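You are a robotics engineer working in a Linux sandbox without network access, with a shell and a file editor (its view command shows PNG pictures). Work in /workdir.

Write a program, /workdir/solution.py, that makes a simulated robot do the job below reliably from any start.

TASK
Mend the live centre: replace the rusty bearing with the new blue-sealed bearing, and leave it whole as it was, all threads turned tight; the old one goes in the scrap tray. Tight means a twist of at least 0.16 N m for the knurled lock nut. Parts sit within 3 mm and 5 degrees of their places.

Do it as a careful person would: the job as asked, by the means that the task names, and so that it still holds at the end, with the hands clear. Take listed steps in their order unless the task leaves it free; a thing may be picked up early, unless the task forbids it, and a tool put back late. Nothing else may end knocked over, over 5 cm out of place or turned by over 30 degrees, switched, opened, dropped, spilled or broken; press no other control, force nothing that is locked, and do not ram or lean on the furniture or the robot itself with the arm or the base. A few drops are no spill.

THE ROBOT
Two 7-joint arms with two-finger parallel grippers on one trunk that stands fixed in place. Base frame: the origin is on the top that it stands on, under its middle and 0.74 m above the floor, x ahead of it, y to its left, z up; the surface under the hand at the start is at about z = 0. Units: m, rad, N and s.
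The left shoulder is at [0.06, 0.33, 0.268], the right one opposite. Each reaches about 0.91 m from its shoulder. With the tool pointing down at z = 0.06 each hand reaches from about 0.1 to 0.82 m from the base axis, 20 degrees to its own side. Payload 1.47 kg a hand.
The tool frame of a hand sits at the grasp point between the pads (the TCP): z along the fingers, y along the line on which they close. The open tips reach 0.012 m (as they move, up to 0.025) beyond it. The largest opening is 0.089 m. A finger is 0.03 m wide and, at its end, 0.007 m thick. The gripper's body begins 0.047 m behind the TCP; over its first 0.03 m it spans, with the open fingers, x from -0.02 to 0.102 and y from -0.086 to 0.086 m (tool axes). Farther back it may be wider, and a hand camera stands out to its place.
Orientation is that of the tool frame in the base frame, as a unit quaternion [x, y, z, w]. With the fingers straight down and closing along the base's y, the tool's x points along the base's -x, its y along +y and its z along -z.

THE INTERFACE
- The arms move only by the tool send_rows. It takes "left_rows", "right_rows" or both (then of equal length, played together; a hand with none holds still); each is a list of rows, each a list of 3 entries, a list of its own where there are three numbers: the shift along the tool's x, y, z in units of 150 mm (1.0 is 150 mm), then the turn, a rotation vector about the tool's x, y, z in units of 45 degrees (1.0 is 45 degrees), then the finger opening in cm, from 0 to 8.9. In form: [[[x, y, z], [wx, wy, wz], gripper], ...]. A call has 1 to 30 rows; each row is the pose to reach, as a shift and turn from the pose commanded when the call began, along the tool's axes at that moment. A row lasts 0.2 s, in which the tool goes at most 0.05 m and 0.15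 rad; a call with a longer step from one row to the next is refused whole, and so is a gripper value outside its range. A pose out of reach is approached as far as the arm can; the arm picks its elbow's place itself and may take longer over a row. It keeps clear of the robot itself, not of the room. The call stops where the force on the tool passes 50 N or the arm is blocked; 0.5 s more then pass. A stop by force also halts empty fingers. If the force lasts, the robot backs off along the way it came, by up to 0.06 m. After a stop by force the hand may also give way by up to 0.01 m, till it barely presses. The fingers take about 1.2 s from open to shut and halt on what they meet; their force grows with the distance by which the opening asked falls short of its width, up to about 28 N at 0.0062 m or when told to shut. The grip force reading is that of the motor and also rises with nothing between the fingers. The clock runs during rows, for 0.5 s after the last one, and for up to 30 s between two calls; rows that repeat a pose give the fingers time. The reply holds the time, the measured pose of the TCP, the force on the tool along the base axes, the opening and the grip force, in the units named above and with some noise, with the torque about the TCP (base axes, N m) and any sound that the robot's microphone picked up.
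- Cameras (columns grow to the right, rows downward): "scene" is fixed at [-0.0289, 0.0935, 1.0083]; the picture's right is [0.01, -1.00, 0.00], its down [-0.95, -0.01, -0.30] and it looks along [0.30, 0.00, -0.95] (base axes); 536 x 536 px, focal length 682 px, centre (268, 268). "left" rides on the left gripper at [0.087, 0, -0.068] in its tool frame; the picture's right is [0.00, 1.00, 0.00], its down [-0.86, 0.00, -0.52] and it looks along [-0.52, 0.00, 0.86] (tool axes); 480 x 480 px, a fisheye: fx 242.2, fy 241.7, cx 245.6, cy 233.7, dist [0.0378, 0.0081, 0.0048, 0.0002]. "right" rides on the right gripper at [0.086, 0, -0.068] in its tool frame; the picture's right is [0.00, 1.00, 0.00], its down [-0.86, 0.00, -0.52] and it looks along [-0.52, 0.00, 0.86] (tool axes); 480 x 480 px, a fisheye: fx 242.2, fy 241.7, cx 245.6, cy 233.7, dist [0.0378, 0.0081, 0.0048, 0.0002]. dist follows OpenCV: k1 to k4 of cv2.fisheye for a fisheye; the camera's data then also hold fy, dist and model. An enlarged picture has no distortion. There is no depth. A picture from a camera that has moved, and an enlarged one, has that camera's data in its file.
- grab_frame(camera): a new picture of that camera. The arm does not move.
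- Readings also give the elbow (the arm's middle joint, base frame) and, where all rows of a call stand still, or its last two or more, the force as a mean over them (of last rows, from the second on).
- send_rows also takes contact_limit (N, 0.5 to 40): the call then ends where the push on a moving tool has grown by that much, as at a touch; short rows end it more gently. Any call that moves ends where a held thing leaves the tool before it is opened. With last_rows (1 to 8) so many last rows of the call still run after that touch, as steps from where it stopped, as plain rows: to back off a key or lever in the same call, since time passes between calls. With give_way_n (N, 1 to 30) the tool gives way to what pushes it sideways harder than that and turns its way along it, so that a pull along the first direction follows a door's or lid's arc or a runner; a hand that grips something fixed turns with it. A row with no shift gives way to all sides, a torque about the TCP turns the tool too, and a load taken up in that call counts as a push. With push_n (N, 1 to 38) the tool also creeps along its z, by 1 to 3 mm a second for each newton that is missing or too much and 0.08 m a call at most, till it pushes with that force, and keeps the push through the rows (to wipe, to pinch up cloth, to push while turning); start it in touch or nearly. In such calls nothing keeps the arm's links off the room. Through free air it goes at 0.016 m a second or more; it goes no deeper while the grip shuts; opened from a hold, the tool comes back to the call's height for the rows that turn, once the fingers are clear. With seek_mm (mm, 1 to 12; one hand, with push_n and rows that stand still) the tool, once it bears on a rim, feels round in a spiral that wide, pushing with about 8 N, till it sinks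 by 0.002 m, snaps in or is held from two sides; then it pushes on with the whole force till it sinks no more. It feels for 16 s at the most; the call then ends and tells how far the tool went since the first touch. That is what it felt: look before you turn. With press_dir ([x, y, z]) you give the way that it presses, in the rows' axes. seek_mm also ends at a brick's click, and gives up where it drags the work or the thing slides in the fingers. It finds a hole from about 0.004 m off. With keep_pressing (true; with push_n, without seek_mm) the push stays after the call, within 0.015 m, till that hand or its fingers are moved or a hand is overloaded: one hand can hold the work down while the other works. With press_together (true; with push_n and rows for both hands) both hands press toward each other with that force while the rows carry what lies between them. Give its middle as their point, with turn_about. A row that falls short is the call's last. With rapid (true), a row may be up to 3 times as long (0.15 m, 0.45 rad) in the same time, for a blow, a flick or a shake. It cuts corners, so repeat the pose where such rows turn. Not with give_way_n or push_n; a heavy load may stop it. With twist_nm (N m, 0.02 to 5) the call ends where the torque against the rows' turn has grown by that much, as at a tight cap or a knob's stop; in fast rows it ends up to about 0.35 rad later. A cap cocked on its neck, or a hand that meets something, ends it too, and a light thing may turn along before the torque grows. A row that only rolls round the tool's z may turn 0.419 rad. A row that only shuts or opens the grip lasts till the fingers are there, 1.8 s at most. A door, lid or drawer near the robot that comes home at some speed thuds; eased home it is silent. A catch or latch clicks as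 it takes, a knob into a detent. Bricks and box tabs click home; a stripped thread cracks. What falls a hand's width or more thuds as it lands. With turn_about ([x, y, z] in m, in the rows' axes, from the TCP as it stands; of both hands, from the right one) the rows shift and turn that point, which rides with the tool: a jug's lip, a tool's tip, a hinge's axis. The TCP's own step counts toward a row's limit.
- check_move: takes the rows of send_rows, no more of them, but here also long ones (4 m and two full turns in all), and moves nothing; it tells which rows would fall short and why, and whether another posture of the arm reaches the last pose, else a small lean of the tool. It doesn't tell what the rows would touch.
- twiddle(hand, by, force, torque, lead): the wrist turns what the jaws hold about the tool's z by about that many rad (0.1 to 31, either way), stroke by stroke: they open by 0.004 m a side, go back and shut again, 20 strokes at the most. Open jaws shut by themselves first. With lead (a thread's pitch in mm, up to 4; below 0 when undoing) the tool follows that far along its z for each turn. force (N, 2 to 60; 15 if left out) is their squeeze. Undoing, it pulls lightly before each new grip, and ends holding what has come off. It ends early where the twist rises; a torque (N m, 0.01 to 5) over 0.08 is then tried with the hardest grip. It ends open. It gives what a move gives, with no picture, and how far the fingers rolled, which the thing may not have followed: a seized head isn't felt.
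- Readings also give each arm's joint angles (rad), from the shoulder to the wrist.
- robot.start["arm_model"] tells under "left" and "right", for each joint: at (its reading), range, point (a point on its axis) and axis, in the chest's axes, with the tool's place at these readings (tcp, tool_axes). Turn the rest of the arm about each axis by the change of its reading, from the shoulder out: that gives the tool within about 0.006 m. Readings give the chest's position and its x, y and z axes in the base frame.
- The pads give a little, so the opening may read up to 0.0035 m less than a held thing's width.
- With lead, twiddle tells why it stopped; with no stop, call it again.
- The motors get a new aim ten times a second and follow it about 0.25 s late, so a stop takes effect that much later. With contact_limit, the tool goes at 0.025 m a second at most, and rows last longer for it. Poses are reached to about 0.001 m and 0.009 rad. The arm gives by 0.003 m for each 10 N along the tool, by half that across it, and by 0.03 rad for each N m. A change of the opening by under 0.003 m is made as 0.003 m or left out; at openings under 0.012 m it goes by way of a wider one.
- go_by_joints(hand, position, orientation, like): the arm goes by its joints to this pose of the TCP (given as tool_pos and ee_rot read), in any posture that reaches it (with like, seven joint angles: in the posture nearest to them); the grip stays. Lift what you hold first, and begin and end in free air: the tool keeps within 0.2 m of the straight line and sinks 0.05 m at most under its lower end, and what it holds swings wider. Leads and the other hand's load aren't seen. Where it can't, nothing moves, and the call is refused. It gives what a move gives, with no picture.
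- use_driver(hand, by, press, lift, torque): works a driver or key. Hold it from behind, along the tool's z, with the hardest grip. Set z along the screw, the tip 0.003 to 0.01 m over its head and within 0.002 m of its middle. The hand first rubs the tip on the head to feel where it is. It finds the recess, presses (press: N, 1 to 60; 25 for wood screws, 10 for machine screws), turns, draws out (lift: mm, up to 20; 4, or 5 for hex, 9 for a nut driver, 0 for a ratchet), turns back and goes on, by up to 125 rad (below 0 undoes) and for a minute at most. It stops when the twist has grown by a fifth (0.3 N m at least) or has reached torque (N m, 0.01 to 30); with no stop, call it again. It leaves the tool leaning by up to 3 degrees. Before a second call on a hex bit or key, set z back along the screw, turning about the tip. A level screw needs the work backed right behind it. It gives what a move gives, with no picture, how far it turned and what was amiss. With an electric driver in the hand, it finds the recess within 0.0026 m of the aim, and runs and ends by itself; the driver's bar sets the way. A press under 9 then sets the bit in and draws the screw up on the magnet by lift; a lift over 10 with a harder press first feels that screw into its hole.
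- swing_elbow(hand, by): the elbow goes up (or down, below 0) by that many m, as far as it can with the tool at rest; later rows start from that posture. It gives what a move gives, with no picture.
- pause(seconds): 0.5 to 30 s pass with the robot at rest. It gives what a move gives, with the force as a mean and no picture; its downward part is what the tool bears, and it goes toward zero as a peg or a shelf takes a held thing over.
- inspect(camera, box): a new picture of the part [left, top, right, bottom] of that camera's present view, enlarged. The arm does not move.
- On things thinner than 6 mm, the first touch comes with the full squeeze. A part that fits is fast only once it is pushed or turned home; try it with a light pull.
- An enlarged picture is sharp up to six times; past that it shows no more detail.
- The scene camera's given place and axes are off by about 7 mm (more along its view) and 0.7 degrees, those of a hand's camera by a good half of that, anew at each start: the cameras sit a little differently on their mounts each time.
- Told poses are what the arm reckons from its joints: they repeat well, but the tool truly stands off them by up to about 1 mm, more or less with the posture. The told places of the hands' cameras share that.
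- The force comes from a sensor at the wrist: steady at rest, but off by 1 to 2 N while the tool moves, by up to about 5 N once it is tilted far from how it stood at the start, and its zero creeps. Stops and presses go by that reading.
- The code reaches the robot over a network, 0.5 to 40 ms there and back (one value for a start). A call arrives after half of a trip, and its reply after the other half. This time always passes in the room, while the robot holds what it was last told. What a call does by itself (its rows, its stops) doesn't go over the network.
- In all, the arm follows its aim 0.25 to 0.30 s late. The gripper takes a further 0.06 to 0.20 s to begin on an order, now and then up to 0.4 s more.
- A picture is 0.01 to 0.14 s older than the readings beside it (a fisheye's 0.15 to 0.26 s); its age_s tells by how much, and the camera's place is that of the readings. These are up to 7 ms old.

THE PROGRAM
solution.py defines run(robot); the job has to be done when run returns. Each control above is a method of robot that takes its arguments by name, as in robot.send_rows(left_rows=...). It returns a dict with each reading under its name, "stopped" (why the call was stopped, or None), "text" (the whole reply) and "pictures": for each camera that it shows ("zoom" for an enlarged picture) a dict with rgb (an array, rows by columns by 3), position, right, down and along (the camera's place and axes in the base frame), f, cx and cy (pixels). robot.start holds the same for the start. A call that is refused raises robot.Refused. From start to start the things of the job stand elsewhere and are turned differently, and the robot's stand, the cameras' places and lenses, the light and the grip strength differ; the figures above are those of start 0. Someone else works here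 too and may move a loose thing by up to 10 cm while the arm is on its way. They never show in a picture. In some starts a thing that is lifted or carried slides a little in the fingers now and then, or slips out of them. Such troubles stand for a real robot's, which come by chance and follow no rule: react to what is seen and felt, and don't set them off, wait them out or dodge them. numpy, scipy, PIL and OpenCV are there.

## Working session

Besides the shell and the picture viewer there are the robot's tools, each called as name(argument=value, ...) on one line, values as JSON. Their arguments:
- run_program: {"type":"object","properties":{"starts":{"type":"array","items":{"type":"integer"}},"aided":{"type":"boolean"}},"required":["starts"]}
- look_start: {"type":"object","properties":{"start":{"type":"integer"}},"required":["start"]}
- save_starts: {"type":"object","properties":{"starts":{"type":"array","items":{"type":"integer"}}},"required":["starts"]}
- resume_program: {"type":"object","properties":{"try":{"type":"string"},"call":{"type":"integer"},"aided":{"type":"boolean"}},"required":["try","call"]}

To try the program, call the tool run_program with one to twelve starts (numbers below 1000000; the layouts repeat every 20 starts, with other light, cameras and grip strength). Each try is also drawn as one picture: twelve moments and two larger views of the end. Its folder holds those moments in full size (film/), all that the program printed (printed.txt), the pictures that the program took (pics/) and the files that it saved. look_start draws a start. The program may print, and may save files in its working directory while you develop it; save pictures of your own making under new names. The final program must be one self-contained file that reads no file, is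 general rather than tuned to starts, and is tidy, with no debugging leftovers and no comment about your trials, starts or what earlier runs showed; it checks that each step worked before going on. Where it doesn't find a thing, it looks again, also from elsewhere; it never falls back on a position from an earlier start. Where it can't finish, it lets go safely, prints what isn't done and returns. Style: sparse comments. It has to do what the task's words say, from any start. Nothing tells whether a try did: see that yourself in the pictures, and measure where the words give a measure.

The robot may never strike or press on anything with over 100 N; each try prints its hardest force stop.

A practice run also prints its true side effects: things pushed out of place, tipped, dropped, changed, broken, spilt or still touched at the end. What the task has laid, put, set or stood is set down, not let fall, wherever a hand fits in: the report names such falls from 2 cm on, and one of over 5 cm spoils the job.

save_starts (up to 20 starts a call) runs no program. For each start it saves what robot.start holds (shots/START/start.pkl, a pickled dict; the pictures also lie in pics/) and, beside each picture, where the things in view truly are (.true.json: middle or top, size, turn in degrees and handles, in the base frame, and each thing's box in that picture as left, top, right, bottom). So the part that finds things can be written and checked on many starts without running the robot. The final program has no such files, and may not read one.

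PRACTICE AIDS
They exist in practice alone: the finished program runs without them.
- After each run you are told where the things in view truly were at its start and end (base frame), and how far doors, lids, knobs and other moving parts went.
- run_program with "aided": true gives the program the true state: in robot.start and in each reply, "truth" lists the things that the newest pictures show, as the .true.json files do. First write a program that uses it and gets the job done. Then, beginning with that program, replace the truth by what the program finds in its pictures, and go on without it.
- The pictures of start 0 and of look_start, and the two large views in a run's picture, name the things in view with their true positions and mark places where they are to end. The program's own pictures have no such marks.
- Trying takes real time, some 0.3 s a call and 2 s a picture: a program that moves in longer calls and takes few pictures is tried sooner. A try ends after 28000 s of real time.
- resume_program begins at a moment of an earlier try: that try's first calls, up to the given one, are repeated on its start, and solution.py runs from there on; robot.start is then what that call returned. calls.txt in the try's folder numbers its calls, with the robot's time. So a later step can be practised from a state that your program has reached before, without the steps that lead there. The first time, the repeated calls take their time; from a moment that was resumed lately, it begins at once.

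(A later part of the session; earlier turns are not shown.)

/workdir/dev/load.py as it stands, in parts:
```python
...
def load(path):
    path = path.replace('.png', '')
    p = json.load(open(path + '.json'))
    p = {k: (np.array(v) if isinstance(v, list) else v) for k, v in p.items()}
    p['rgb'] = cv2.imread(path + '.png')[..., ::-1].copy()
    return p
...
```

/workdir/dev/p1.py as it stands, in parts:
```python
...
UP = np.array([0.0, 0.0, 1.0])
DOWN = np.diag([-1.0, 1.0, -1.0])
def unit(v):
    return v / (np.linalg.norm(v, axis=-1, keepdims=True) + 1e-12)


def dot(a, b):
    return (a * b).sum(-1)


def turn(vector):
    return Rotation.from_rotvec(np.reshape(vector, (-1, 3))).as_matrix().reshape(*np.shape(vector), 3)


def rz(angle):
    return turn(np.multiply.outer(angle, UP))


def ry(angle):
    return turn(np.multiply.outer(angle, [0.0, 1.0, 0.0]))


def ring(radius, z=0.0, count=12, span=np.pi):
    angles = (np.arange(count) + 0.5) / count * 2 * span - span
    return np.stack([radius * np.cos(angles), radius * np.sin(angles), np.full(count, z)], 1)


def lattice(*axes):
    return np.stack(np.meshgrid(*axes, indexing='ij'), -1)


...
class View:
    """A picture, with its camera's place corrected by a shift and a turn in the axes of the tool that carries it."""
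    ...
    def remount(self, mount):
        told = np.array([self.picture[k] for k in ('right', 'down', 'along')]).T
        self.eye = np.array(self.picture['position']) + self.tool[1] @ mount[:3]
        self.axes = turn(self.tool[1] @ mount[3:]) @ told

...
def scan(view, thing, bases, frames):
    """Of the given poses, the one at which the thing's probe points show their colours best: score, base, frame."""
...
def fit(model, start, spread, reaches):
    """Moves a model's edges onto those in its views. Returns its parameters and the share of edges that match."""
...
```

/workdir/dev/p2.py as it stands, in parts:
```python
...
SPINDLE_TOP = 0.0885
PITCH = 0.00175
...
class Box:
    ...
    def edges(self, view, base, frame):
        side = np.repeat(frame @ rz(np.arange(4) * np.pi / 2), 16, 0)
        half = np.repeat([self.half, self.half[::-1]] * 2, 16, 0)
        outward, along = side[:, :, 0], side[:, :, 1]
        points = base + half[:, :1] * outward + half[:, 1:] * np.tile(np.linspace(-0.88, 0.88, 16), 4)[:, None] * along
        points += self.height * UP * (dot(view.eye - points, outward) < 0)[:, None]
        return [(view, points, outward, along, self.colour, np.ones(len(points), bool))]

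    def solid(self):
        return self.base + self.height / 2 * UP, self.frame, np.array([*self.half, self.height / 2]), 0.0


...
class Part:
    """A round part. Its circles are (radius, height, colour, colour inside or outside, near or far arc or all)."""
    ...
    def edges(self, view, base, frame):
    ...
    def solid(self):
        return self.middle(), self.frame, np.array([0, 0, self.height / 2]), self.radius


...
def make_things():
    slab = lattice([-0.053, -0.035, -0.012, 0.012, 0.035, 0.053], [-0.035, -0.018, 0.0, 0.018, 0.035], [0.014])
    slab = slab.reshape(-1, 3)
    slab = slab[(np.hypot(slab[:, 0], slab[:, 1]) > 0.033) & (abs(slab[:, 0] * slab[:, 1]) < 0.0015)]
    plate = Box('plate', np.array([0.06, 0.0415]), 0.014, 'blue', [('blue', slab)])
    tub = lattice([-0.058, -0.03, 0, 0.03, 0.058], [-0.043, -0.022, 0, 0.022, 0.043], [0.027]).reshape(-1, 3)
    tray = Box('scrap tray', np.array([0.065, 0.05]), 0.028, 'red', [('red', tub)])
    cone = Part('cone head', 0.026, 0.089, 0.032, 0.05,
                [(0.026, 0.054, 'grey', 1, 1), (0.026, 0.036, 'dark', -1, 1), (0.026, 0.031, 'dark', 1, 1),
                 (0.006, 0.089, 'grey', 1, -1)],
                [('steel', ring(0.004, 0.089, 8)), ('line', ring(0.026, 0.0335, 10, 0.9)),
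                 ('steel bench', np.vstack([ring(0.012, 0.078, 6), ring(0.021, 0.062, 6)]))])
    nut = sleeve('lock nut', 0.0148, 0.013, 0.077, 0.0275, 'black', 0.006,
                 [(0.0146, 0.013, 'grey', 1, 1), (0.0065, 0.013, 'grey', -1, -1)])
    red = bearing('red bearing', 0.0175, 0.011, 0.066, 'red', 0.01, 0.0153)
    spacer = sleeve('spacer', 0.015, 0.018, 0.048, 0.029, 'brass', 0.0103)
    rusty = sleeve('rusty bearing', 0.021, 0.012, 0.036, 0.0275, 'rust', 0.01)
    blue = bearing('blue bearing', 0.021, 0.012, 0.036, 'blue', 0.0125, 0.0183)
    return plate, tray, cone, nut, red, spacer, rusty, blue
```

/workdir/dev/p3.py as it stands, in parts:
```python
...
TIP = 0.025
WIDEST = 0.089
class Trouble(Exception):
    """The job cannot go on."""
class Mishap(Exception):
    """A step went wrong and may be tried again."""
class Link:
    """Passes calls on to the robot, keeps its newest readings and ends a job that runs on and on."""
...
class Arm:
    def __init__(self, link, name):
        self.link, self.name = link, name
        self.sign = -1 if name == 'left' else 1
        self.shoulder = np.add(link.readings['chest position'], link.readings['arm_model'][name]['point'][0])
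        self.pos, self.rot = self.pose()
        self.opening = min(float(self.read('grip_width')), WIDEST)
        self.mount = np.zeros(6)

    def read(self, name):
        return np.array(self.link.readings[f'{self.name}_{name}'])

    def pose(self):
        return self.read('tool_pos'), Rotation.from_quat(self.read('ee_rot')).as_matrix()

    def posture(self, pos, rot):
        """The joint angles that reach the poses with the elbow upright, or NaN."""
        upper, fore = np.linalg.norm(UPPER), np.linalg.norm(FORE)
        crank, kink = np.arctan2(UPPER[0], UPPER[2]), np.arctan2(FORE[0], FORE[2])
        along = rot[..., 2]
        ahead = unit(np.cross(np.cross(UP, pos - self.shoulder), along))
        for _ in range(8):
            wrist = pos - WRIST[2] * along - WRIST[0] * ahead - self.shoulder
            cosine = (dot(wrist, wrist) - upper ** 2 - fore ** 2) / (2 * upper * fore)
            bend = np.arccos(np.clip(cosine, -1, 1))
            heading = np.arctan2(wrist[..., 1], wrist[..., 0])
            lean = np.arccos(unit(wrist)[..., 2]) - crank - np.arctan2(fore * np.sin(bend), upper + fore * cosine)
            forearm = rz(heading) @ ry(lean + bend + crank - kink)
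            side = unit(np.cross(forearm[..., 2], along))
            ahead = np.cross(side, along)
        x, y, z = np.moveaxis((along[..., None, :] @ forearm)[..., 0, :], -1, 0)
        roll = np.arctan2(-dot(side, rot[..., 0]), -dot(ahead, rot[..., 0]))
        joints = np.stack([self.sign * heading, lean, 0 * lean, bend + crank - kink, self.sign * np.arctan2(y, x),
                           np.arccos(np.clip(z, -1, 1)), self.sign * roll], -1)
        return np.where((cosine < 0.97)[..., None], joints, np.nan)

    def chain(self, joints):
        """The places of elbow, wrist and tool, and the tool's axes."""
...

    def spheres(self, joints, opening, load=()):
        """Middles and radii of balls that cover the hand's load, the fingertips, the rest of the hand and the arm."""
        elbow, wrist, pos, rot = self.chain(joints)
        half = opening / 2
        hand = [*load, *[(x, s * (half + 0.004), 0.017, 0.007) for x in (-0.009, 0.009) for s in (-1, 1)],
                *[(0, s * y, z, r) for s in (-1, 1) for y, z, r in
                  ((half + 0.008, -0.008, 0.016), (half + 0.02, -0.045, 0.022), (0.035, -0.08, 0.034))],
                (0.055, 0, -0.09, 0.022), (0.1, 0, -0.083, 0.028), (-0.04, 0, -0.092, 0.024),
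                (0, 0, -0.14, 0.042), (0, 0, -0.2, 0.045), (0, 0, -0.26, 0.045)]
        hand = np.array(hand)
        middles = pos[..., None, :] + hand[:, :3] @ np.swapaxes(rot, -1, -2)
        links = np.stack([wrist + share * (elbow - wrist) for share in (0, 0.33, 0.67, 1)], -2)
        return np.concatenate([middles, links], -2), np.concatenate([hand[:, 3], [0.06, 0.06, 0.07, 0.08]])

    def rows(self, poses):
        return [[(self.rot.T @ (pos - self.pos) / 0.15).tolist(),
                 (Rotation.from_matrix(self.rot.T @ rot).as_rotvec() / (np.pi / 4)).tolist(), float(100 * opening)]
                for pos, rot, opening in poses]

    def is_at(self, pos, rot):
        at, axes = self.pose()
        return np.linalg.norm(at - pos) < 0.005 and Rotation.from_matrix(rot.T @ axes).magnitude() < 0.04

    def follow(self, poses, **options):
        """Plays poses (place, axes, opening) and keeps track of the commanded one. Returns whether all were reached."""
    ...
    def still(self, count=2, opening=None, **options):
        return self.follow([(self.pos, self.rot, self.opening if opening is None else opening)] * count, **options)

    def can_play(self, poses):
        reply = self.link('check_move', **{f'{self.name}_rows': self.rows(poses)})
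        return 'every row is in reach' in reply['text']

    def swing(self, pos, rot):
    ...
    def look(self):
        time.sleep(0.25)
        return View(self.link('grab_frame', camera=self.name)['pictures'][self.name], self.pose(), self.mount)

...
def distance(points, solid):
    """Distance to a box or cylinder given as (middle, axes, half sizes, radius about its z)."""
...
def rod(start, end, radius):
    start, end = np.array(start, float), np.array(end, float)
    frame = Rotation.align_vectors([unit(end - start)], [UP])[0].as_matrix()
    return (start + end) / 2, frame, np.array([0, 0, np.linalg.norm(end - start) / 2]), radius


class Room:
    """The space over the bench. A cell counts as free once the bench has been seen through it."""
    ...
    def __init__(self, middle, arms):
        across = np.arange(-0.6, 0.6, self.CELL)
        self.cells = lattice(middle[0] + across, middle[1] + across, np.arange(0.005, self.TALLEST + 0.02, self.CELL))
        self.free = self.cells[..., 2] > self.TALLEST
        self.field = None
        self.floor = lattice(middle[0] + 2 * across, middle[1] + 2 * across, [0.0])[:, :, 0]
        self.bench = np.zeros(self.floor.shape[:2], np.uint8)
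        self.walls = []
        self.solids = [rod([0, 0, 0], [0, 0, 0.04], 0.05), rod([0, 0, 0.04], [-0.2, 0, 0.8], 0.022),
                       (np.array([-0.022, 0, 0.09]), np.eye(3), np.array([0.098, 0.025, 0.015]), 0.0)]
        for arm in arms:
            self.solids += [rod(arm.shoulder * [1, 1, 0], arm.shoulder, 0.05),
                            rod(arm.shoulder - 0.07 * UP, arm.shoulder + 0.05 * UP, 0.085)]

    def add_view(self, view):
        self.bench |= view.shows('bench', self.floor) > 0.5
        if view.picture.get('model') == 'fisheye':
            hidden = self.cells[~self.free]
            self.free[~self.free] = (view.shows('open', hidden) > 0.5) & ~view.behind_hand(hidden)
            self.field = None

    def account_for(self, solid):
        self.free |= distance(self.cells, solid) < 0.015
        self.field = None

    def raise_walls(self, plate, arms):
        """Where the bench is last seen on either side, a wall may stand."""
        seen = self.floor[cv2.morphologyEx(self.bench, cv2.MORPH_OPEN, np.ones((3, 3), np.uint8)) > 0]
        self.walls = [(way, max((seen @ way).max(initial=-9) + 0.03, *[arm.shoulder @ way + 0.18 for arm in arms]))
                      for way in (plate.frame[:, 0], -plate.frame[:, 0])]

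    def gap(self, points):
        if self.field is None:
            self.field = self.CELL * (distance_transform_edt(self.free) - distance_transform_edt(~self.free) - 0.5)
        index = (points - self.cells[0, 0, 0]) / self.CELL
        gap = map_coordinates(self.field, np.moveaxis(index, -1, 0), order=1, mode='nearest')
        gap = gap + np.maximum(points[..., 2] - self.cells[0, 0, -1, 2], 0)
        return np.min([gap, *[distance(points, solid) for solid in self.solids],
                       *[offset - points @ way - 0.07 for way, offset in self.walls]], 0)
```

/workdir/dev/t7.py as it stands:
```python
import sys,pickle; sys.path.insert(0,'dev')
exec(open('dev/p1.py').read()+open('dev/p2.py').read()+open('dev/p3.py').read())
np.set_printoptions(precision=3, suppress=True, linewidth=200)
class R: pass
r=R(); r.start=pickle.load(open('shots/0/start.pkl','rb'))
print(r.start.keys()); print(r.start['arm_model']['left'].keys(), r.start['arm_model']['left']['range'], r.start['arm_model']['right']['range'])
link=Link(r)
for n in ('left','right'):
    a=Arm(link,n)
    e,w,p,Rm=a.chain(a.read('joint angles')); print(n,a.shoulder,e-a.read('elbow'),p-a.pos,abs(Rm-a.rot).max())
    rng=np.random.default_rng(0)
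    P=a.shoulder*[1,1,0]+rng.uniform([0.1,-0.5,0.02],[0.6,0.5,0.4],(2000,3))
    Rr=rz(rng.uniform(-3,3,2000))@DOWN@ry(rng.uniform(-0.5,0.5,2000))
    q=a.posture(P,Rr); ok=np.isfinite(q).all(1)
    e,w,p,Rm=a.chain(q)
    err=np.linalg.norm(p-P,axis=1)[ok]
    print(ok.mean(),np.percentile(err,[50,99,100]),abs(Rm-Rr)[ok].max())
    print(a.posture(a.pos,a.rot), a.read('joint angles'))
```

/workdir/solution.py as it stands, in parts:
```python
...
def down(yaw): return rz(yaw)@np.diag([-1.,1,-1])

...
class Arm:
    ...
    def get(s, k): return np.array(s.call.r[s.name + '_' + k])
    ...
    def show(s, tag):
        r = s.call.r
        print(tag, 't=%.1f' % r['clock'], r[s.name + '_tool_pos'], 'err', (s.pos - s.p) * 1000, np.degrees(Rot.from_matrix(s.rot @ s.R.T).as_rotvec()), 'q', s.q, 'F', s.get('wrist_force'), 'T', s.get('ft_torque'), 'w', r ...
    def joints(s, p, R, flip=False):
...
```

```bash
cd /workdir; cat >> dev/t7.py <<'EOF'
bad=ok&(np.linalg.norm(p-P,axis=1)>0.002)
print(bad.mean())
for i in np.where(bad)[0][:25]: print(np.linalg.norm((P[i]-a.shoulder)[:2]).round(3),P[i,2].round(3),Rr[i,:,2],(w[i]-a.shoulder),q[i],np.linalg.norm(p-P,axis=1)[i].round(4))
EOF
python3 dev/t7.py | tail -26
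```

```text
0.053
0.171 0.05 [-0.048 -0.098 -0.994] [ 0.055 -0.067  0.026] [-0.885 -0.983 -0.     3.316 -0.143  0.768 -1.898] 0.0128
0.176 0.183 [ 0.269  0.136 -0.954] [ 0.041 -0.08   0.154] [-1.104 -1.246 -0.     3.008  0.311  1.389  1.512] 0.0084
0.136 0.303 [ 0.124  0.189 -0.974] [0.069 0.019 0.283] [ 0.274 -1.206 -0.     2.621  0.149  1.553 -0.706] 0.0955
0.595 0.045 [ 0.254  0.327 -0.91 ] [ 0.295  0.318 -0.024] [0.824 0.515 0.    2.082 0.29  0.124 2.775] 0.022
0.182 0.02 [ 0.407 -0.235 -0.883] [ 0.075 -0.104 -0.003] [-0.945 -0.396 -0.     3.181  2.023  0.216 -2.41 ] 0.1006
0.198 0.285 [ 0.425  0.074 -0.902] [ 0.072 -0.004  0.233] [-0.057 -1.276 -0.     2.787  0.106  1.197 -0.247] 0.1111
0.252 0.292 [ 0.262 -0.273 -0.925] [ 0.059 -0.066  0.224] [-0.842 -1.211 -0.     2.8    0.015  1.164  3.102] 0.0021
0.161 0.17 [ 0.008 -0.029 -1.   ] [ 0.078 -0.023  0.147] [-0.29  -1.309 -0.     3.043 -0.026  1.391 -2.13 ] 0.004
0.2 0.224 [ 0.422  0.201 -0.884] [0.026 0.078 0.159] [ 1.253 -1.299 -0.     3.009 -0.387  1.113 -2.216] 0.1303
0.147 0.093 [ 0.154  0.273 -0.95 ] [0.062 0.049 0.072] [ 0.663 -1.29  -0.     3.255  0.156  0.887 -0.476] 0.1118
0.107 0.089 [ 0.089 -0.289 -0.953] [ 0.074 -0.018  0.077] [-0.241 -1.335 -0.     3.248 -0.297  1.085 -1.99 ] 0.1073
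0.164 0.3 [ 0.055 -0.058 -0.997] [0.07  0.048 0.277] [ 0.601 -1.161 -0.     2.629 -0.08   1.66  -1.736] 0.0071
0.2 0.123 [ 0.131 -0.047 -0.99 ] [0.079 0.071 0.095] [ 0.732 -1.075 -0.     3.128 -0.144  1.026  1.148] 0.0027
0.413 0.091 [ 0.354  0.104 -0.93 ] [0.27  0.021 0.037] [ 0.078 -0.063 -0.     2.685  0.472  0.167 -0.659] 0.0246
0.356 0.025 [ 0.176  0.328 -0.928] [ 0.234  0.137 -0.   ] [ 0.529  0.067  0.     2.693  1.316  0.202 -1.828] 0.0189
0.127 0.346 [ 0.283  0.094 -0.955] [ 0.066 -0.032  0.313] [-0.455 -1.15  -0.     2.515  0.21   1.557 -0.756] 0.14
0.132 0.09 [ 0.143  0.168 -0.975] [0.039 0.072 0.066] [ 1.068 -1.242 -0.     3.26  -0.057  0.907 -2.907] 0.1289
0.399 0.024 [ 0.307  0.195 -0.931] [0.335 0.063 0.005] [ 0.186  0.222  0.     2.445  0.825  0.185 -1.172] 0.0853
0.442 0.032 [ 0.437  0.031 -0.899] [0.389 0.095 0.019] [ 0.239  0.332  0.     2.218 -0.477  0.161 -2.518] 0.1414
0.146 0.181 [ 0.167  0.153 -0.974] [0.012 0.077 0.147] [ 1.416 -1.33  -0.     3.049 -0.15   1.247  0.709] 0.1236
0.147 0.138 [-0.024 -0.077 -0.997] [ 0.071 -0.024  0.118] [-0.322 -1.369 -0.     3.141 -0.083  1.369  1.573] 0.0243
0.325 0.068 [ 0.388 -0.097 -0.917] [ 0.253 -0.022  0.043] [-0.087 -0.139 -0.     2.742 -0.441  0.147 -2.561] 0.1097
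0.159 0.293 [ 0.013  0.09  -0.996] [ 0.082 -0.017  0.272] [-0.21  -1.173 -0.     2.647  0.091  1.672  1.519] 0.0092
0.137 0.185 [ 0.151  0.024 -0.988] [ 0.073 -0.021  0.164] [-0.285 -1.333 -0.     3.001  0.067  1.335 -0.453] 0.0968
0.183 0.384 [ 0.286 -0.379 -0.88 ] [0.057 0.06  0.338] [ 0.81  -1.078 -0.     2.419 -0.509  1.85   1.604] 0.0082
```

```bash
cd /workdir; python3 - <<'EOF'
s=open('dev/p3.py').read()
s=s.replace("""        self.shoulder = np.add(link.readings['chest position'], link.readings['arm_model'][name]['point'][0])
""","""        model = link.readings['arm_model'][name]
        self.shoulder = np.add(link.readings['chest position'], model['point'][0])
        self.limits = np.array(model['range']).T
""")
s=s.replace("""        self.mount = np.zeros(6)

    def read""","""        self.mount = np.zeros(6)
        self.held = self.grip = None

    def read""")
s=s.replace("""            ahead = np.cross(side, along)
""","""            before, ahead = ahead, np.cross(side, along)
""")
s=s.replace("""        return np.where((cosine < 0.97)[..., None], joints, np.nan)
""","""        return np.where(((cosine < 0.97) & (dot(before, ahead) > 0.999))[..., None], joints, np.nan)

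    def effort(self, joints):
        slack = np.minimum(joints - self.limits[0], self.limits[1] - joints)
        cost = (np.maximum(1.5 - 10 * slack, 0) ** 2).sum(-1) + 200 * (slack.min(-1) < 0.02)
        return np.nan_to_num(cost, nan=np.inf)
""")
s=s.replace("def spheres(self, joints, opening, load=()):","def spheres(self, joints, opening):")
s=s.replace("""        hand = [*load, *[(x""","""        load = (*self.grip[0], self.held.radius) if self.held else (0, 0, 0, 0)
        hand = [load, *[(x""")
s=s.replace("""    def rows(self, poses):""","""    def solids(self):
        elbow, wrist, pos, _ = self.chain(self.read('joint angles'))
        return [rod(self.shoulder, elbow, 0.09), rod(elbow, wrist, 0.09), rod(wrist, 1.1 * pos - 0.1 * wrist, 0.13)]

    def rows(self, poses):""")
s=s.replace("rod(arm.shoulder - 0.07 * UP, arm.shoulder + 0.05 * UP, 0.085)","rod(arm.shoulder - 0.07 * UP, arm.shoulder + 0.05 * UP, 0.07)")
s=s.replace("""        self.free |= distance(self.cells, solid) < 0.015
""","""        self.free |= distance(self.cells[:, :, :1], solid) < 0.02
""")
s=s.replace("""        return np.min([gap, *[distance(points, solid) for solid in self.solids],
                       *[offset - points @ way - 0.07 for way, offset in self.walls]], 0)""","""        return np.min([gap - 0.012, *[distance(points, solid) for solid in self.solids],
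                       *[offset - points @ way - 0.08 for way, offset in self.walls]], 0)


class Pilot:
    \"\"\"Moves an arm clear of the room, of the other arm and of the things on the bench.\"\"\"

    def __init__(self, arm, other, room, things):
        self.arm, self.other, self.room, self.things = arm, other, room, things

    def strain(self, joints, opening, spare=()):
        \"\"\"A cost that is 0 with room to spare and 1 where a centimetre of margin is missing.\"\"\"
        middles, radii = self.arm.spheres(joints, opening)
        solids = [thing.solid() for thing in self.things
                  if thing.base is not None and thing is not self.arm.held and thing not in spare]
        gap = np.min([self.room.gap(middles), *[distance(middles, solid) for solid in solids + self.other.solids()]], 0)
        gap[..., 5:] = np.minimum(gap[..., 5:], middles[..., 5:, 2])
        return self.arm.effort(joints) + (np.maximum(1.2 + 100 * (radii - gap), 0) ** 2).sum(-1)

    def cost(self, places, rots, opening, spare=()):
        return self.strain(self.arm.posture(places, rots), opening, spare)

    def travel(self, pos, rot):
        arm, routes = self.arm, []
        for height in (0, 0.17, 0.2, 0.25, 0.33, 0.42):
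            stops = [(np.append(at[:2], height), axes) for at, axes in ((arm.pos, arm.rot), (pos, rot))
                     if at[2] < height - 0.01] + [(pos, rot)]
            joints = [arm.read('joint angles'), *[arm.posture(*stop) for stop in stops]]
            path = np.concatenate([np.linspace(*leg, 30)[1:] for leg in zip(joints, joints[1:])])
            strain = self.strain(path, arm.opening)
            routes.append((strain.max() + strain.mean() + height, stops))
        routes.sort(key=lambda route: route[0])
        return any(all(arm.is_at(*stop) and self.settle(*stop) or arm.swing(*stop) for stop in stops)
                   for cost, stops in routes[:3] if cost < min(routes[0][0] + 3, 1e6))

    def settle(self, pos, rot):
        return self.arm.line(pos, rot)

    def hover(self, places, rots, lift, opening, extra=0.0, spare=()):
        \"\"\"Goes to a pose over the best of the given ones, from which it can come straight down. Returns its index.\"\"\"
        arm = self.arm
        joints = arm.posture(places + lift * UP, rots)
        cost = self.cost(places, rots, opening, spare) + self.strain(joints, opening, spare) + extra
        cost = cost + 0.05 * np.nan_to_num(abs(joints - arm.read('joint angles')).max(-1))
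        for best in np.argsort(cost)[:4]:
            if (np.isfinite(cost[best]) and self.travel(places[best] + lift * UP, rots[best])
                    and arm.can_play([(places[best], rots[best], arm.opening)])):
                return best
        raise Mishap('the hand cannot get there')""")
s=s.replace("""all(arm.is_at(*stop) and self.settle(*stop) or arm.swing(*stop) for stop in stops)""","""all(arm.swing(*stop) for stop in stops)""")
s=s.replace("""    def settle(self, pos, rot):
        return self.arm.line(pos, rot)

""","")
open('dev/p3.py','w').write(s)
EOF
cat > dev/p4.py <<'EOF'


# ---------------------------------------------------------------- the job

HOVER = 0.112
STROKE = 2.5
YAWS = rz(np.arange(16) * np.pi / 8)


def search(view, thing, middle, reach, avoid=()):
    """Scans the bench round a place for a thing that stands upright."""
    across = np.arange(-reach, reach, 0.008 if isinstance(thing, Box) else 0.0025)
    bases = lattice(middle[0] + across, middle[1] + across, [0.0]).reshape(-1, 3)
    for other in avoid:
        bases = bases[distance(bases, other.solid()) > 0.01]
    if isinstance(thing, Box):
        yaws = rz(np.arange(18) * np.pi / 18)
        return scan(view, thing, np.repeat(bases, len(yaws), 0), np.tile(yaws, (len(bases), 1, 1)))
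    sight = view.eye - bases
    return scan(view, thing, bases, rz(np.arctan2(sight[:, 1], sight[:, 0])))


def pick_poses(part, pitches):
    """Tool poses that take an upright part with the ends of the pads, and how much each is pitched."""
    rots = (YAWS[:, None] @ DOWN @ ry(np.array(pitches, float))).reshape(-1, 3, 3)
    slope = rots[:, 2, :1]
    pad = TIP * rots[:, :, 2] - 0.016 * slope * rots[:, :, 0]
    return part.base + UP * (part.hold - TIP + 0.015 * abs(slope) - 0.016 * slope ** 2) - pad, rots, abs(slope[:, 0])


def put_poses(grip, bases, frames):
    rots = frames @ grip[1].T
    return bases - rots @ grip[0], rots


class Job:
    def __init__(self, robot):
        self.link = Link(robot)
        self.arms = [Arm(self.link, name) for name in ('left', 'right')]
        self.things = make_things()
        self.plate, self.tray, self.spindle, self.cone, self.nut, self.red, self.spacer, self.rusty, self.blue = self.things
        self.stack = [self.spindle, self.rusty, self.spacer, self.red, self.nut, self.cone]
        self.arm = self.room = self.pilot = None

    def steps(self):
        yield 'find the live centre', self.survey
        for part in (self.cone, self.nut, self.red, self.spacer):
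            yield f'take off the {part.name}', lambda part=part: self.persist(self.park, part)
        yield 'put the rusty bearing in the scrap tray', lambda: self.persist(self.scrap, self.rusty)
        for part in (self.blue, self.spacer, self.red, self.nut, self.cone):
            yield f'fit the {part.name}', lambda part=part: self.persist(self.fit_on, part)

    # Finding things

    def spot(self, thing, views, middle, reach):
        avoid = [other for other in self.things if other is not thing and other.base is not None
                 and other is not (self.arm and self.arm.held)]
        score, base, frame = max((search(view, thing, middle, reach, avoid) for view in views), key=lambda hit: hit[0])
        if score > 0.48:
            thing.base, thing.frame = base, frame
        return score > 0.48

    def glance(self):
        scene = View(self.link('grab_frame', camera='scene')['pictures']['scene'])
        return [scene, *[arm.look() for arm in self.arms]]

    def survey(self):
        pictures = self.link.readings['pictures']
        views = [View(pictures['scene']), *[View(pictures[arm.name], arm.pose()) for arm in self.arms]]
        for roll in (0.9, 0.9, 0.9, None):
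            if self.spot(self.plate, views, [0.25, 0], 0.8):
                break
            if roll is None:
                raise Trouble('the live centre is not to be seen')
            for arm in self.arms:
                arm.line(arm.pos + 0.03 * UP, rz(-roll * arm.sign * np.sign(arm.read('joint angles')[6])) @ arm.rot)
            views = self.glance()
        self.room = Room(self.plate.base, self.arms)
        self.take_in(views)
        self.choose_arm()
        self.calibrate()

    def take_in(self, views):
        for view in views:
            self.room.add_view(view)
        for part in self.stack:
            part.base, part.frame = self.plate.base + part.seat * UP, np.eye(3)
        for thing in (self.tray, self.blue):
            self.spot(thing, views, self.plate.base, 0.5)
        for thing in (self.plate, self.tray, self.blue):
            if thing.base is not None:
                self.room.account_for(thing.solid())
        self.room.raise_walls(self.plate, self.arms)

    def choose_arm(self):
        """Takes the arm that reaches everything most easily and moves the other one out of its way."""
        places = [thing.base for thing in (self.plate, self.tray, self.blue) if thing.base is not None]

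        def effort(arm):
            ranges = np.linalg.norm((places - arm.shoulder)[:, :2], axis=1)
            return arm.effort(arm.posture(*pick_poses(self.rusty, [0])[:2])).min() + ((ranges - 0.42) ** 2).sum()

        self.arm, idle = sorted(self.arms, key=effort)
        self.pilot = Pilot(self.arm, idle, self.room, self.things)
        pilot = Pilot(idle, self.arm, self.room, self.things)
        headings = rz(np.linspace(-1.75, 1.75, 15))
        spots = np.repeat(idle.shoulder * [1, 1, 0] + headings @ [0.33, 0, 0.48], len(YAWS), 0)
        rots = np.tile(YAWS @ DOWN, (len(headings), 1, 1))
        joints = idle.posture(spots, rots)
        middles, radii = idle.spheres(joints, idle.opening)
        gap = np.min([distance(middles, rod(self.arm.shoulder + 0.2 * UP, place + 0.45 * UP, 0.0)) for place in places], 0)
        nearness = (np.maximum(0.45 + radii - gap, 0) ** 2).sum(-1)
        pilot.hover(spots, rots, 0.0, idle.opening, 5 * nearness)

    def tour(self, middle, headings, radius, height):
        """Yields views of a place from those of the headings that the hand can get to."""
        places = middle + rz(headings) @ [radius, 0, height]
        rots = rz(headings + np.pi) @ DOWN
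        joints = self.arm.posture(places, rots)
        cost = self.pilot.strain(joints, self.arm.opening)
        order = [k for k in np.argsort(joints[:, 6]) if cost[k] < max(2, np.sort(cost)[1] + 0.1)]
        gaps = abs(joints[order, 6] - self.arm.read('joint angles')[6])
        for k in order[::-1] if order and gaps[-1] < gaps[0] else order:
            if self.pilot.travel(places[k], rots[k]):
                view = self.arm.look()
                self.room.add_view(view)
                yield view

    def calibrate(self):
        """Finds the spindle's axis, and with it how the hand's camera sits on its mount."""
        arm, plate = self.arm, self.plate
        views, zooms = [], []
        for view in self.tour(plate.base, np.arange(6) * np.pi / 3, 0.15, 0.34):
            views.append(view)
            zooms.append(arm.zoom(view, plate.base + 0.04 * UP, 0.1))
        if not views or not self.spot_plate(views):
            raise Trouble('the live centre is not to be seen from above')
        self.take_in(views)
        for view in self.tour(plate.base, np.arange(5) * np.pi * 0.4, 0.0, 0.17):
            zooms.append(arm.zoom(view, plate.base + 0.04 * UP, 0.095))

        def model(x):
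            base = np.array([x[6], x[7], 0.0])
            for zoom in zooms:
                zoom.remount(x[:6])
            return [edge for zoom in zooms for edge in plate.edges(zoom, base, rz(x[8]) @ plate.frame)
                    + self.cone.edges(zoom, base + self.cone.seat * UP, np.eye(3))]

        x, share = fit(model, [*arm.mount, *plate.base[:2], 0], np.array([0.004] * 3 + [0.008] * 3 + [0.02, 0.02, 0.2]),
                       (0.012, 0.008, 0.005, 0.003, 0.0015, 0.0015))
        if share < 0.4:
            raise Trouble('the live centre does not look as it should')
        arm.mount, plate.base, plate.frame = x[:6], np.array([x[6], x[7], 0.0]), rz(x[8]) @ plate.frame
        for view in views:
            view.remount(arm.mount)
        self.take_in(views)
        return share

    def spot_plate(self, views):
        score, base, frame = max((search(view, self.plate, self.plate.base, 0.1) for view in views), key=lambda hit: hit[0])
        if score > 0.48:
            self.plate.base, self.plate.frame = base, frame
        return score > 0.48

    def pinpoint(self, thing, view):
        """Measures the place of a thing on the bench in an enlarged picture."""
        middle, _, half, radius = thing.solid()
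        zoom = self.arm.zoom(view, middle, np.linalg.norm(half) + radius + 0.015)
        x, share = fit(lambda x: thing.edges(zoom, thing.base + [x[0], x[1], 0], rz(x[2]) @ thing.frame), np.zeros(3),
                       np.array([0.01, 0.01, 0.2 if isinstance(thing, Box) else 1e-4]), (0.006, 0.003, 0.0015, 0.001))
        if share > 0.35:
            thing.base, thing.frame = thing.base + [x[0], x[1], 0], rz(x[2]) @ thing.frame
        return share

    def locate(self, thing):
        """Looks for a thing near its last place, then from all round. Returns whether it was still in that place."""
        last = self.plate.base if thing.base is None else thing.base
        view = self.arm.look()
        if self.spot(thing, [view], last, 0.14) and self.pinpoint(thing, view) > 0.35:
            return np.linalg.norm(thing.base - last) < 0.012
        for view in self.tour(last * [1, 1, 0], np.arange(6) * np.pi / 3, 0.1, 0.32):
            if self.spot(thing, [view], last, 0.5) and self.pinpoint(thing, view) > 0.35:
                return False
        raise Trouble(f'the {thing.name} is not to be found')

    # Handling parts

    def holding(self, part):
        return abs(self.arm.read('grip_width') - 2 * part.radius + 0.001) < 0.004

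    def check_hold(self):
        if self.arm.held and not self.holding(self.arm.held):
            raise Mishap(f'the {self.arm.held.name} has slipped out')

    def lower(self, pos, guarded=0.035, limit=5):
        """Goes down to a place, the last part of the way by feel. Returns how far short of it the hand stopped."""
        arm = self.arm
        if arm.line(pos + UP * min(guarded, arm.pos[2] - pos[2])):
            arm.line(pos, step=0.003, contact_limit=limit)
        self.check_hold()
        return arm.pose()[0][2] - pos[2]

    def rise(self, height):
        self.arm.line(np.append(self.arm.pos[:2], max(height, self.arm.pos[2])), step=0.015)

    def take(self, part, pos):
        arm = self.arm
        if self.lower(pos, part.height + 0.012) > 0.002:
            raise Mishap(f'the fingers met something on the way to the {part.name}')
        arm.still(opening=0.0)
        if not self.holding(part):
            raise Mishap(f'the {part.name} is not between the fingers')
        arm.held = part
        arm.grip = arm.rot.T @ (part.base - arm.pos) * [1, 0, 1], arm.rot.T

    def release(self):
        arm, part = self.arm, self.arm.held
        pos, rot = arm.pose()
        part.base, part.frame = pos + rot @ arm.grip[0], np.eye(3)
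        arm.held = None
        arm.still(opening=2 * part.radius + 0.014)
        self.rise(HOVER + part.hold)

    def hover_for_nut(self, start):
        """Goes over the spindle, turned to one end of the freest stroke of the wrist."""
        arm = self.arm
        rots = YAWS @ DOWN
        sweep = rz(-start * np.linspace(0, STROKE, 9)) @ rots[:, None]
        offset = arm.grip[0] if arm.held else self.nut.hold * UP
        places = self.plate.base + self.nut.seat * UP - sweep @ offset
        joints = arm.posture(places, sweep)
        extra = self.pilot.strain(joints, 0.045, self.stack).max(1) + 1000 * (np.ptp(joints[..., 6], axis=1) > np.pi)
        self.pilot.hover(places[:, 0], rots, HOVER - self.nut.seat, 0.045, extra, self.stack)

    def pull_off(self, part):
        arm = self.arm
        arm.still(1, 2 * part.radius + 0.016)
        places, rots, _ = pick_poses(part, [0])
        best = self.pilot.hover(places, rots, HOVER - part.seat, arm.opening, spare=self.stack)
        self.take(part, places[best])
        self.stack.remove(part)
        if not arm.line(places[best] + (HOVER - part.seat) * UP, step=0.005):
            raise Mishap(f'the {part.name} does not come off')

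    def pick_up(self, part):
        arm = self.arm
        arm.still(1, min(2 * part.radius + 0.024, WIDEST))
        if part.base is None:
            self.locate(part)
        for _ in range(5):
            places, rots, pitch = pick_poses(part, [0, -0.2, 0.2, -0.4, 0.4, -0.55, 0.55])
            best = self.pilot.hover(places, rots, HOVER, arm.opening, 2 * (pitch > 0) + 4 * pitch, [part])
            if self.locate(part):
                self.take(part, pick_poses(part, [0, -0.2, 0.2, -0.4, 0.4, -0.55, 0.55])[0][best])
                self.rise(arm.pos[2] + HOVER)
                return
        raise Mishap(f'the {part.name} does not stay in its place')

    def fetch(self, part):
        if self.arm.held:
            return
        if part not in self.stack:
            self.pick_up(part)
        elif part is self.nut:
            self.unscrew()
        else:
            self.pull_off(part)
        self.check_hold()

    def set_down(self, pos):
        short = self.lower(pos - 0.004 * UP, 0.03, 4)
        if not 0.0005 < short < 0.02:
            raise Mishap(f'the {self.arm.held.name} was not felt to land')
        self.release()

    def park(self, part):
        arm = self.arm
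        spots = self.plate.base + np.concatenate([ring(radius, count=24) for radius in np.arange(0.1, 0.32, 0.03)])
        others = [thing for thing in self.things if thing.base is not None and thing is not part]
        room = np.min([distance(spots, thing.solid()) - (0.03 if thing is self.cone else 0) for thing in others], 0)
        room = np.minimum(room, self.room.gap(spots + 0.01 * UP)) - part.radius - (0.03 if part is self.cone else 0)
        reach = np.linalg.norm((spots - arm.shoulder)[:, :2], axis=1)
        extra = (np.maximum(5 - 100 * room, 0) ** 2 + 10 * np.linalg.norm(spots - self.plate.base, axis=1)
                 + 30 * np.maximum(abs(reach - 0.45) - 0.15, 0))
        keep = np.argsort(extra)[:40]
        places, rots = put_poses(arm.grip, np.repeat(spots[keep], len(YAWS), 0), np.tile(YAWS, (len(keep), 1, 1)))
        best = self.pilot.hover(places, rots, HOVER, 2 * part.radius + 0.024, np.repeat(extra[keep], len(YAWS)))
        self.check_hold()
        self.set_down(places[best])
        part.base[2] = 0.0

    def scrap(self, part):
        arm, tray = self.arm, self.tray
        if tray.base is None:
            self.locate(tray)
        for _ in range(5):
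            leans = np.repeat([0, -0.15, 0.15, -0.3, 0.3, -0.45, 0.45], len(YAWS))
            frames = turn(leans[:, None] * unit(np.cross(UP, tray.base - arm.shoulder))) @ np.tile(YAWS, (7, 1, 1))
            floor = UP * (0.004 + part.radius * np.sin(abs(leans)))[:, None]
            places, rots = put_poses(arm.grip, tray.base + floor, frames)
            best = self.pilot.hover(places, rots, HOVER, 2 * part.radius + 0.014, 4 * abs(leans), [tray])
            self.check_hold()
            if self.locate(tray):
                self.set_down(put_poses(arm.grip, tray.base + floor, frames)[0][best])
                return
        raise Mishap('the scrap tray does not stay in its place')

    def fit_on(self, part):
        arm = self.arm
        if part is self.nut:
            self.screw_on()
        else:
            places, rots = put_poses(arm.grip, self.plate.base + part.seat * UP, YAWS)
            best = self.pilot.hover(places, rots, HOVER - part.seat, 2 * part.radius + 0.014, spare=self.stack)
            self.check_hold()
            if self.lower(places[best] - 0.003 * UP, 1, 6) > 0.0055:
                raise Mishap(f'the {part.name} does not go down to its seat')
        self.release()
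        part.base = self.plate.base + part.seat * UP
        self.stack.append(part)

    # The nut

    def roll(self, angle, step=0.418, lead=0.0):
        """Poses that turn the hand about the spindle, anticlockwise from above, rising by the lead at each turn."""
        arm = self.arm
        angles = np.linspace(0, angle, int(abs(angle) / step) + 2)[1:]
        return [(arm.pos + lead * a / (2 * np.pi) * UP, rz(a) @ arm.rot, arm.opening) for a in angles]

    def regrip(self, rot, angle, height):
        arm = self.arm
        pos = self.plate.base + (height + self.nut.hold) * UP
        arm.opening = 2 * self.nut.radius + 0.012
        arm.follow([(arm.pos, arm.rot, arm.opening), *self.roll(angle), (pos, rot, arm.opening)])
        zero = arm.read('wrist_force')[2], arm.read('ft_torque')[2]
        arm.opening = 0.0
        return zero

    def unscrew(self):
        arm, nut = self.arm, self.nut
        arm.still(1, 2 * nut.radius + 0.014)
        self.hover_for_nut(-1)
        start, weight = arm.rot, arm.read('wrist_force')[2]
        self.take(nut, nut.base + nut.hold * UP)
        height = nut.base[2]
        for stroke in range(24):
            poses = self.roll(STROKE, 0.418 if stroke else 0.12, PITCH)
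            arm.follow([(arm.pos, arm.rot, 0.0), *poses, *[(poses[-1][0] + 0.003 * UP, *poses[-1][1:])] * 3])
            self.check_hold()
            height = min(height + PITCH * STROKE / (2 * np.pi), SPINDLE_TOP)
            if weight - arm.read('wrist_force')[2] < 3 and arm.line(arm.pos + 0.012 * UP, step=0.002, contact_limit=6):
                self.stack.remove(nut)
                self.rise(HOVER + nut.hold)
                return
            weight, _ = self.regrip(start, -STROKE, height)
        raise Trouble('the lock nut does not come off')

    def screw_on(self):
        arm, nut = self.arm, self.nut
        self.hover_for_nut(1)
        self.check_hold()
        start, weight, zero = arm.rot, arm.read('wrist_force')[2], arm.read('ft_torque')[2]
        self.lower(arm.pos + (SPINDLE_TOP - 0.005 - HOVER) * UP, 1, 4)
        height = SPINDLE_TOP
        for stroke in range(24):
            slow = height < nut.seat + 1.5 * PITCH or stroke == 0
            done = not arm.follow([(arm.pos, arm.rot, 0.0), *self.roll(-STROKE, 0.1 if slow else 0.418, PITCH)], twist_nm=0.12)
            if done:
                break
            height = max(height - PITCH * STROKE / (2 * np.pi), nut.seat)
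            weight, zero = self.regrip(start, STROKE, height)
        for _ in range(4):
            arm.follow(self.roll(-0.3, 0.02), twist_nm=0.1)
            arm.still(3)
            if arm.read('ft_torque')[2] - zero > 0.3:
                return

    # Seeing it through

    def persist(self, step, part):
        for _ in range(5):
            try:
                self.fetch(part)
                step(part)
                return
            except Mishap as mishap:
                print(f'Trying again: {mishap}.')
                self.recover(part)
        raise Trouble(f'the {part.name} could not be handled')

    def recover(self, part):
        arm = self.arm
        if not (arm.held and self.holding(part)):
            arm.held = None
            arm.still(1, min(2 * part.radius + 0.024, WIDEST))
        self.rise(HOVER + part.hold)

    def withdraw(self):
        if self.arm:
            self.rise(0.22)


def run(robot):
    job = Job(robot)
    steps = list(job.steps())
    try:
        while steps:
            steps[0][1]()
            steps.pop(0)
        print('The live centre is mended.')
    except (Trouble, Mishap, robot.Refused) as trouble:
        print(f'Giving up: {trouble}. Not done: {"; ".join(name for name, _ in steps)}.')
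    job.withdraw()
EOF
python3 - <<'EOF'
s=open('/workdir/dev/p2.py').read()
s=s.replace("""    return plate, tray, cone, nut,""","""    spindle = Part('spindle', 0.016, SPINDLE_TOP, 0.0, 0.0, [], [])
    return plate, tray, spindle, cone, nut,""")
open('/workdir/dev/p2.py','w').write(s)
EOF
cat > dev/dbg.py <<'EOF'


# ======== DEBUG TAIL
import functools, pickle, traceback
np.set_printoptions(precision=4, suppress=True, linewidth=200)
TRUE = {}
JOB = []
VERBOSE = 1
_T0 = time.time()
def _key(name):
    for k in ('cone', 'blue', 'rusty', 'spacer', 'nut', 'tray', 'leaflet'):
        if k in name: return k
    return 'red' if 'bearing' in name else name
def _absorb(reply):
    for t in reply.get('truth', []) or []:
        if 'centre' in t: TRUE[_key(t['name'])] = dict(t, clock=JOB[0].link.readings['clock'] if JOB else 0)
_call = Link.__call__
def _logged(self, control, **a):
    if time.time() - _T0 > 2400: raise SystemExit('real time')
    try: r = _call(self, control, **a)
    except self.robot.Refused as e:
        print('      REFUSED', control, e); raise
    _absorb(r)
    n = 1500 - self.calls_left
    if control in ('send_rows', 'go_by_joints') and (VERBOSE or r['stopped']):
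        h = a.get('hand') or ('left' if 'left_rows' in a else 'right')
        R = Rotation.from_quat(r[h + '_ee_rot']).as_matrix()
        print('      #%d %.1f %s%s p=%s yaw=%.0f tilt=%.1f F=%s Tz=%.3f w=%.4f %s %s' % (n, r['clock'], control[:4], len(a.get(h + '_rows', [])) or '', r[h + '_tool_pos'],
              np.degrees(np.arctan2(R[1, 0], R[0, 0])), np.degrees(np.arccos(min(1, -R[2, 2]))), r[h + '_wrist_force'], r[h + '_ft_torque'][2], r[h + '_grip_width'],
              {k: v for k, v in a.items() if k in ('contact_limit', 'twist_nm', 'push_n', 'seek_mm')} or '', (r['stopped'] or '')[:60]))
    if control == 'check_move' and 'every row is in reach' not in r['text']: print('      CHECK', r['text'][:300])
    for line in r['text'].split('\n'):
        if any(w in line.lower() for w in ('sound', 'heard', 'thud', 'crack', 'click', 'microphone')): print('      SOUND', line)
    return r
Link.__call__ = _logged
def _cmp(thing):
    t = TRUE.get(_key(thing.name))
    if t is None or thing.base is None: return ''
    return 'est %s true %s tilt %s z %s @%.0f err %s' % (thing.base, t['centre'], t['tilt'], t['foot_top_z'], t['clock'], np.round((thing.solid()[0] - t['centre']) * 1000, 1))
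def _wrap(cls, name, after=None):
    f = getattr(cls, name)
    @functools.wraps(f)
    def g(self, *a, **k):
        th = a[0] if a and isinstance(a[0], (Part, Box)) else None
        if after is None: print('>>', name, th.name if th else '', 't=%.0f' % JOB[0].link.readings['clock'], '#%d' % (1500 - JOB[0].link.calls_left))
        r = f(self, *a, **k)
        if after: after(self, r, th, a)
        return r
    setattr(cls, name, g)
_init = Job.__init__
def _newinit(self, robot):
    _init(self, robot); JOB[:] = [self]; _absorb(robot.start)
Job.__init__ = _newinit
for _n in ('pull_off', 'pick_up', 'park', 'scrap', 'fit_on', 'unscrew', 'screw_on', 'recover'): _wrap(Job, _n)
_wrap(Job, 'spot', lambda s, r, th, a: print('   spot', th.name, r, _cmp(th)))
_wrap(Job, 'pinpoint', lambda s, r, th, a: print('   pinpoint', th.name, r, _cmp(th)))
def _cal(s, r, th, a):
    print('   calibrated', s.arm.name, r, s.arm.mount, _cmp(s.cone), 'walls', s.room.walls)
    h = (~s.room.free * np.arange(1, s.room.free.shape[2] + 1)).max(2)
    cv2.imwrite('room.png', cv2.resize(cv2.applyColorMap((h[::-1, ::-1] * 9).astype(np.uint8), cv2.COLORMAP_JET), None, fx=4, fy=4, interpolation=0))
_wrap(Job, 'calibrate', _cal)
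_wrap(Pilot, 'hover', lambda s, r, th, a: print('   hover', s.arm.name, s.arm.pos, 'strain %.2f' % s.cost(a[0][r], a[1][r], a[3], s.things), 'q', s.arm.read('joint angles')))
EOF
cat > dev/build.sh <<'EOF'
#!/bin/bash
cd /workdir
cat dev/p1.py dev/p2.py dev/p3.py dev/p4.py > dev/clean.py
if [ "$1" = clean ]; then cp dev/clean.py solution.py; else cat dev/clean.py dev/dbg.py $@ > solution.py; fi
python3 -c "import solution" && wc -l solution.py
EOF
chmod +x dev/build.sh
cat > dev/x1.py <<'EOF'
_steps = Job.steps
Job.steps = lambda self: list(_steps(self))[:2]
EOF
dev/build.sh dev/x1.py
cat > dev/t8.py <<'EOF'
# dry run with a fake robot: planning only
import sys,pickle,time; sys.path.insert(0,'.')
exec(open('dev/clean.py').read())
np.set_printoptions(precision=3, suppress=True, linewidth=200)
class Done(Exception): pass
class R:
    class Refused(Exception): pass
    def go_by_joints(s,hand,position,orientation,like):
        print('   go',hand,np.array(position),np.array(like))
        return {'stopped':None,'text':'',hand+'_tool_pos':position,hand+'_ee_rot':orientation,hand+'_joint angles':like}
    def check_move(s,**k): return {'text':'every row is in reach'}
    def grab_frame(s,camera): return {'pictures':s.start['pictures']}
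    def inspect(s,**k): return {'pictures':{'zoom':s.start['pictures']['left']}}
for i in map(int,sys.argv[1:]):
    r=R(); r.start=pickle.load(open(f'shots/{i}/start.pkl','rb'))
    j=Job(r); t=time.time()
    Job.calibrate=lambda s:[0 for v in s.tour(s.plate.base,np.arange(6)*np.pi/3,0.15,0.34)]
    Room.add_view2=Room.add_view
    print(i); j.survey(); print(j.arm.name,j.room.walls,time.time()-t)
EOF
python3 dev/t8.py 0 2 5 8 14
```

```text
1018 solution.py
0
   go right [ 0.38  -0.412  0.48 ] [-0.25  -0.364 -0.     1.665  0.     1.841 -1.428]
   go left [0.128 0.16  0.34 ] [ 1.19  -1.022 -0.     2.464 -0.     1.7   -1.951]
   go left [0.203 0.03  0.34 ] [ 1.126 -0.495 -0.     2.186 -0.     1.451 -0.969]
   go left [0.353 0.03  0.34 ] [ 0.797 -0.202 -0.     1.935 -0.     1.408 -0.25 ]
   go left [0.428 0.16  0.34 ] [ 0.433 -0.248 -0.     1.98  -0.     1.41   0.433]
   go left [0.353 0.29  0.34 ] [ 0.136 -0.621 -0.     2.272 -0.     1.491  1.183]
   go left [0.203 0.29  0.34 ] [ 0.273 -1.145 -0.     2.498 -0.     1.789  2.368]
left [(array([0., 1., 0.]), np.float64(0.7700000000000026)), (array([-0., -1., -0.]), np.float64(0.5699999999999986))] 4.172845840454102
2
   go right [ 0.39 -0.33  0.48] [ 0.    -0.364 -0.     1.664  0.     1.842 -2.356]
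   go left [0.052 0.512 0.34 ] [-1.614 -1.025 -0.     2.464 -0.     1.702  1.527]
   go left [0.127 0.642 0.34 ] [-1.359 -0.54  -0.     2.218 -0.     1.464  0.735]
   go left [0.277 0.642 0.34 ] [-0.963 -0.333 -0.     2.056 -0.     1.419  0.084]
   go left [0.352 0.512 0.34 ] [-0.557 -0.454 -0.     2.155 -0.     1.441 -0.557]
   go left [0.277 0.382 0.34 ] [-0.236 -0.878 -0.     2.408 -0.     1.611 -1.283]
   go left [0.127 0.382 0.34 ] [-0.661 -1.359 -0.     2.526 -0.     1.975 -2.756]
left [(array([0., 1., 0.]), np.float64(1.1020000000000028)), (array([-0., -1., -0.]), np.float64(0.5101))] 4.049201726913452
5
   go left [0.38  0.412 0.48 ] [-0.25  -0.364 -0.     1.664 -0.     1.841  0.143]
   go right [ 0.131 -0.13   0.34 ] [ 1.229 -0.917 -0.     2.425  0.     1.633 -2.959]
   go right [0.056 0.    0.34 ] [ 1.583 -0.503 -0.     2.192  0.     1.453 -1.559]
   go right [0.131 0.13  0.34 ] [ 1.417 -0.046 -0.     1.772  0.     1.416 -0.677]
   go right [0.281 0.13  0.34 ] [1.123 0.111 0.    1.587 0.    1.443 0.075]
   go right [0.356 0.    0.34 ] [ 0.839 -0.121 -0.     1.853  0.     1.41   0.839]
   go right [ 0.281 -0.13   0.34 ] [ 0.736 -0.613 -0.     2.267  0.     1.488  1.783]
right [(array([0., 1., 0.]), np.float64(0.6100000000000024)), (array([-0., -1., -0.]), np.float64(0.8499999999999989))] 3.959446668624878
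8
   go left [0.39 0.33 0.48] [-0.    -0.364 -0.     1.664 -0.     1.842  0.393]
   go right [ 0.396 -0.512  0.42 ] [-0.496 -0.276 -0.     1.772  0.     1.645  2.643]
   go right [ 0.143 -0.222  0.42 ] [ 0.915 -1.036 -0.     2.208  0.     1.969  3.01 ]
   go right [ 0.143 -0.222  0.34 ] [ 0.915 -1.187 -0.     2.506  0.     1.823  3.01 ]
   go right [ 0.293 -0.222  0.34 ] [ 0.434 -0.758 -0.     2.351  0.     1.549  1.481]
   go right [ 0.368 -0.092  0.34 ] [ 0.658 -0.302 -0.     2.029  0.     1.415  0.658]
   go right [0.293 0.038 0.34 ] [ 1.006 -0.147 -0.     1.88   0.     1.409 -0.041]
   go right [0.143 0.038 0.34 ] [ 1.349 -0.343 -0.     2.064  0.     1.42  -0.746]
   go right [ 0.068 -0.092  0.34 ] [ 1.537 -0.824 -0.     2.384  0.     1.582 -1.605]
right [(array([0., 1., 0.]), np.float64(0.5180000000000023)), (array([-0., -1., -0.]), np.float64(1.0419999999999991))] 4.308086156845093
14
   go left [0.301 0.555 0.48 ] [-0.75  -0.364 -0.     1.664 -0.     1.842 -1.928]
   go right [ 0.062 -0.186  0.34 ] [ 1.557 -1.16  -0.     2.5    0.     1.801 -2.632]
   go right [-0.013 -0.056  0.34 ] [ 1.831 -0.664 -0.     2.298  0.     1.507 -1.31 ]
   go right [-0.013 -0.056  0.42 ] [ 1.831 -0.592 -0.     2.018  0.     1.717 -1.31 ]
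   go right [0.062 0.074 0.42 ] [ 1.566 -0.205 -0.     1.706  0.     1.641 -0.529]
   go right [0.062 0.074 0.34 ] [ 1.566 -0.253 -0.     1.984  0.     1.411 -0.529]
   go right [0.212 0.074 0.34 ] [ 1.211 -0.16  -0.     1.893  0.     1.409  0.164]
   go right [ 0.287 -0.056  0.34 ] [ 0.879 -0.415 -0.     2.124  0.     1.432  0.879]
   go right [ 0.212 -0.186  0.34 ] [ 0.759 -0.927 -0.     2.429  0.     1.64   1.806]
right [(array([-0.643,  0.766,  0.   ]), np.float64(0.4995494798102207)), (array([ 0.643, -0.766, -0.   ]), np.float64(1.4688814944155524))] 4.074582815170288
```

```bash
cd /workdir; python3 - <<'EOF'
s=open('dev/p4.py').read()
s=s.replace("""            return arm.effort(arm.posture(*pick_poses(self.rusty, [0])[:2])).min() + ((ranges - 0.42) ** 2).sum()
""","""            awkward = (ranges - 0.42) ** 2 + 5 * np.maximum(abs(ranges - 0.45) - 0.21, 0)
            return arm.effort(arm.posture(*pick_poses(self.rusty, [0])[:2])).min() + awkward.sum()
""")
s=s.replace("self.tour(plate.base, np.arange(6) * np.pi / 3, 0.15, 0.34)","self.tour(plate.base, np.linspace(-1.75, 1.75, 5), 0.15, 0.34)")
open('dev/p4.py','w').write(s)
EOF
dev/build.sh
```

```text
1017 solution.py
```

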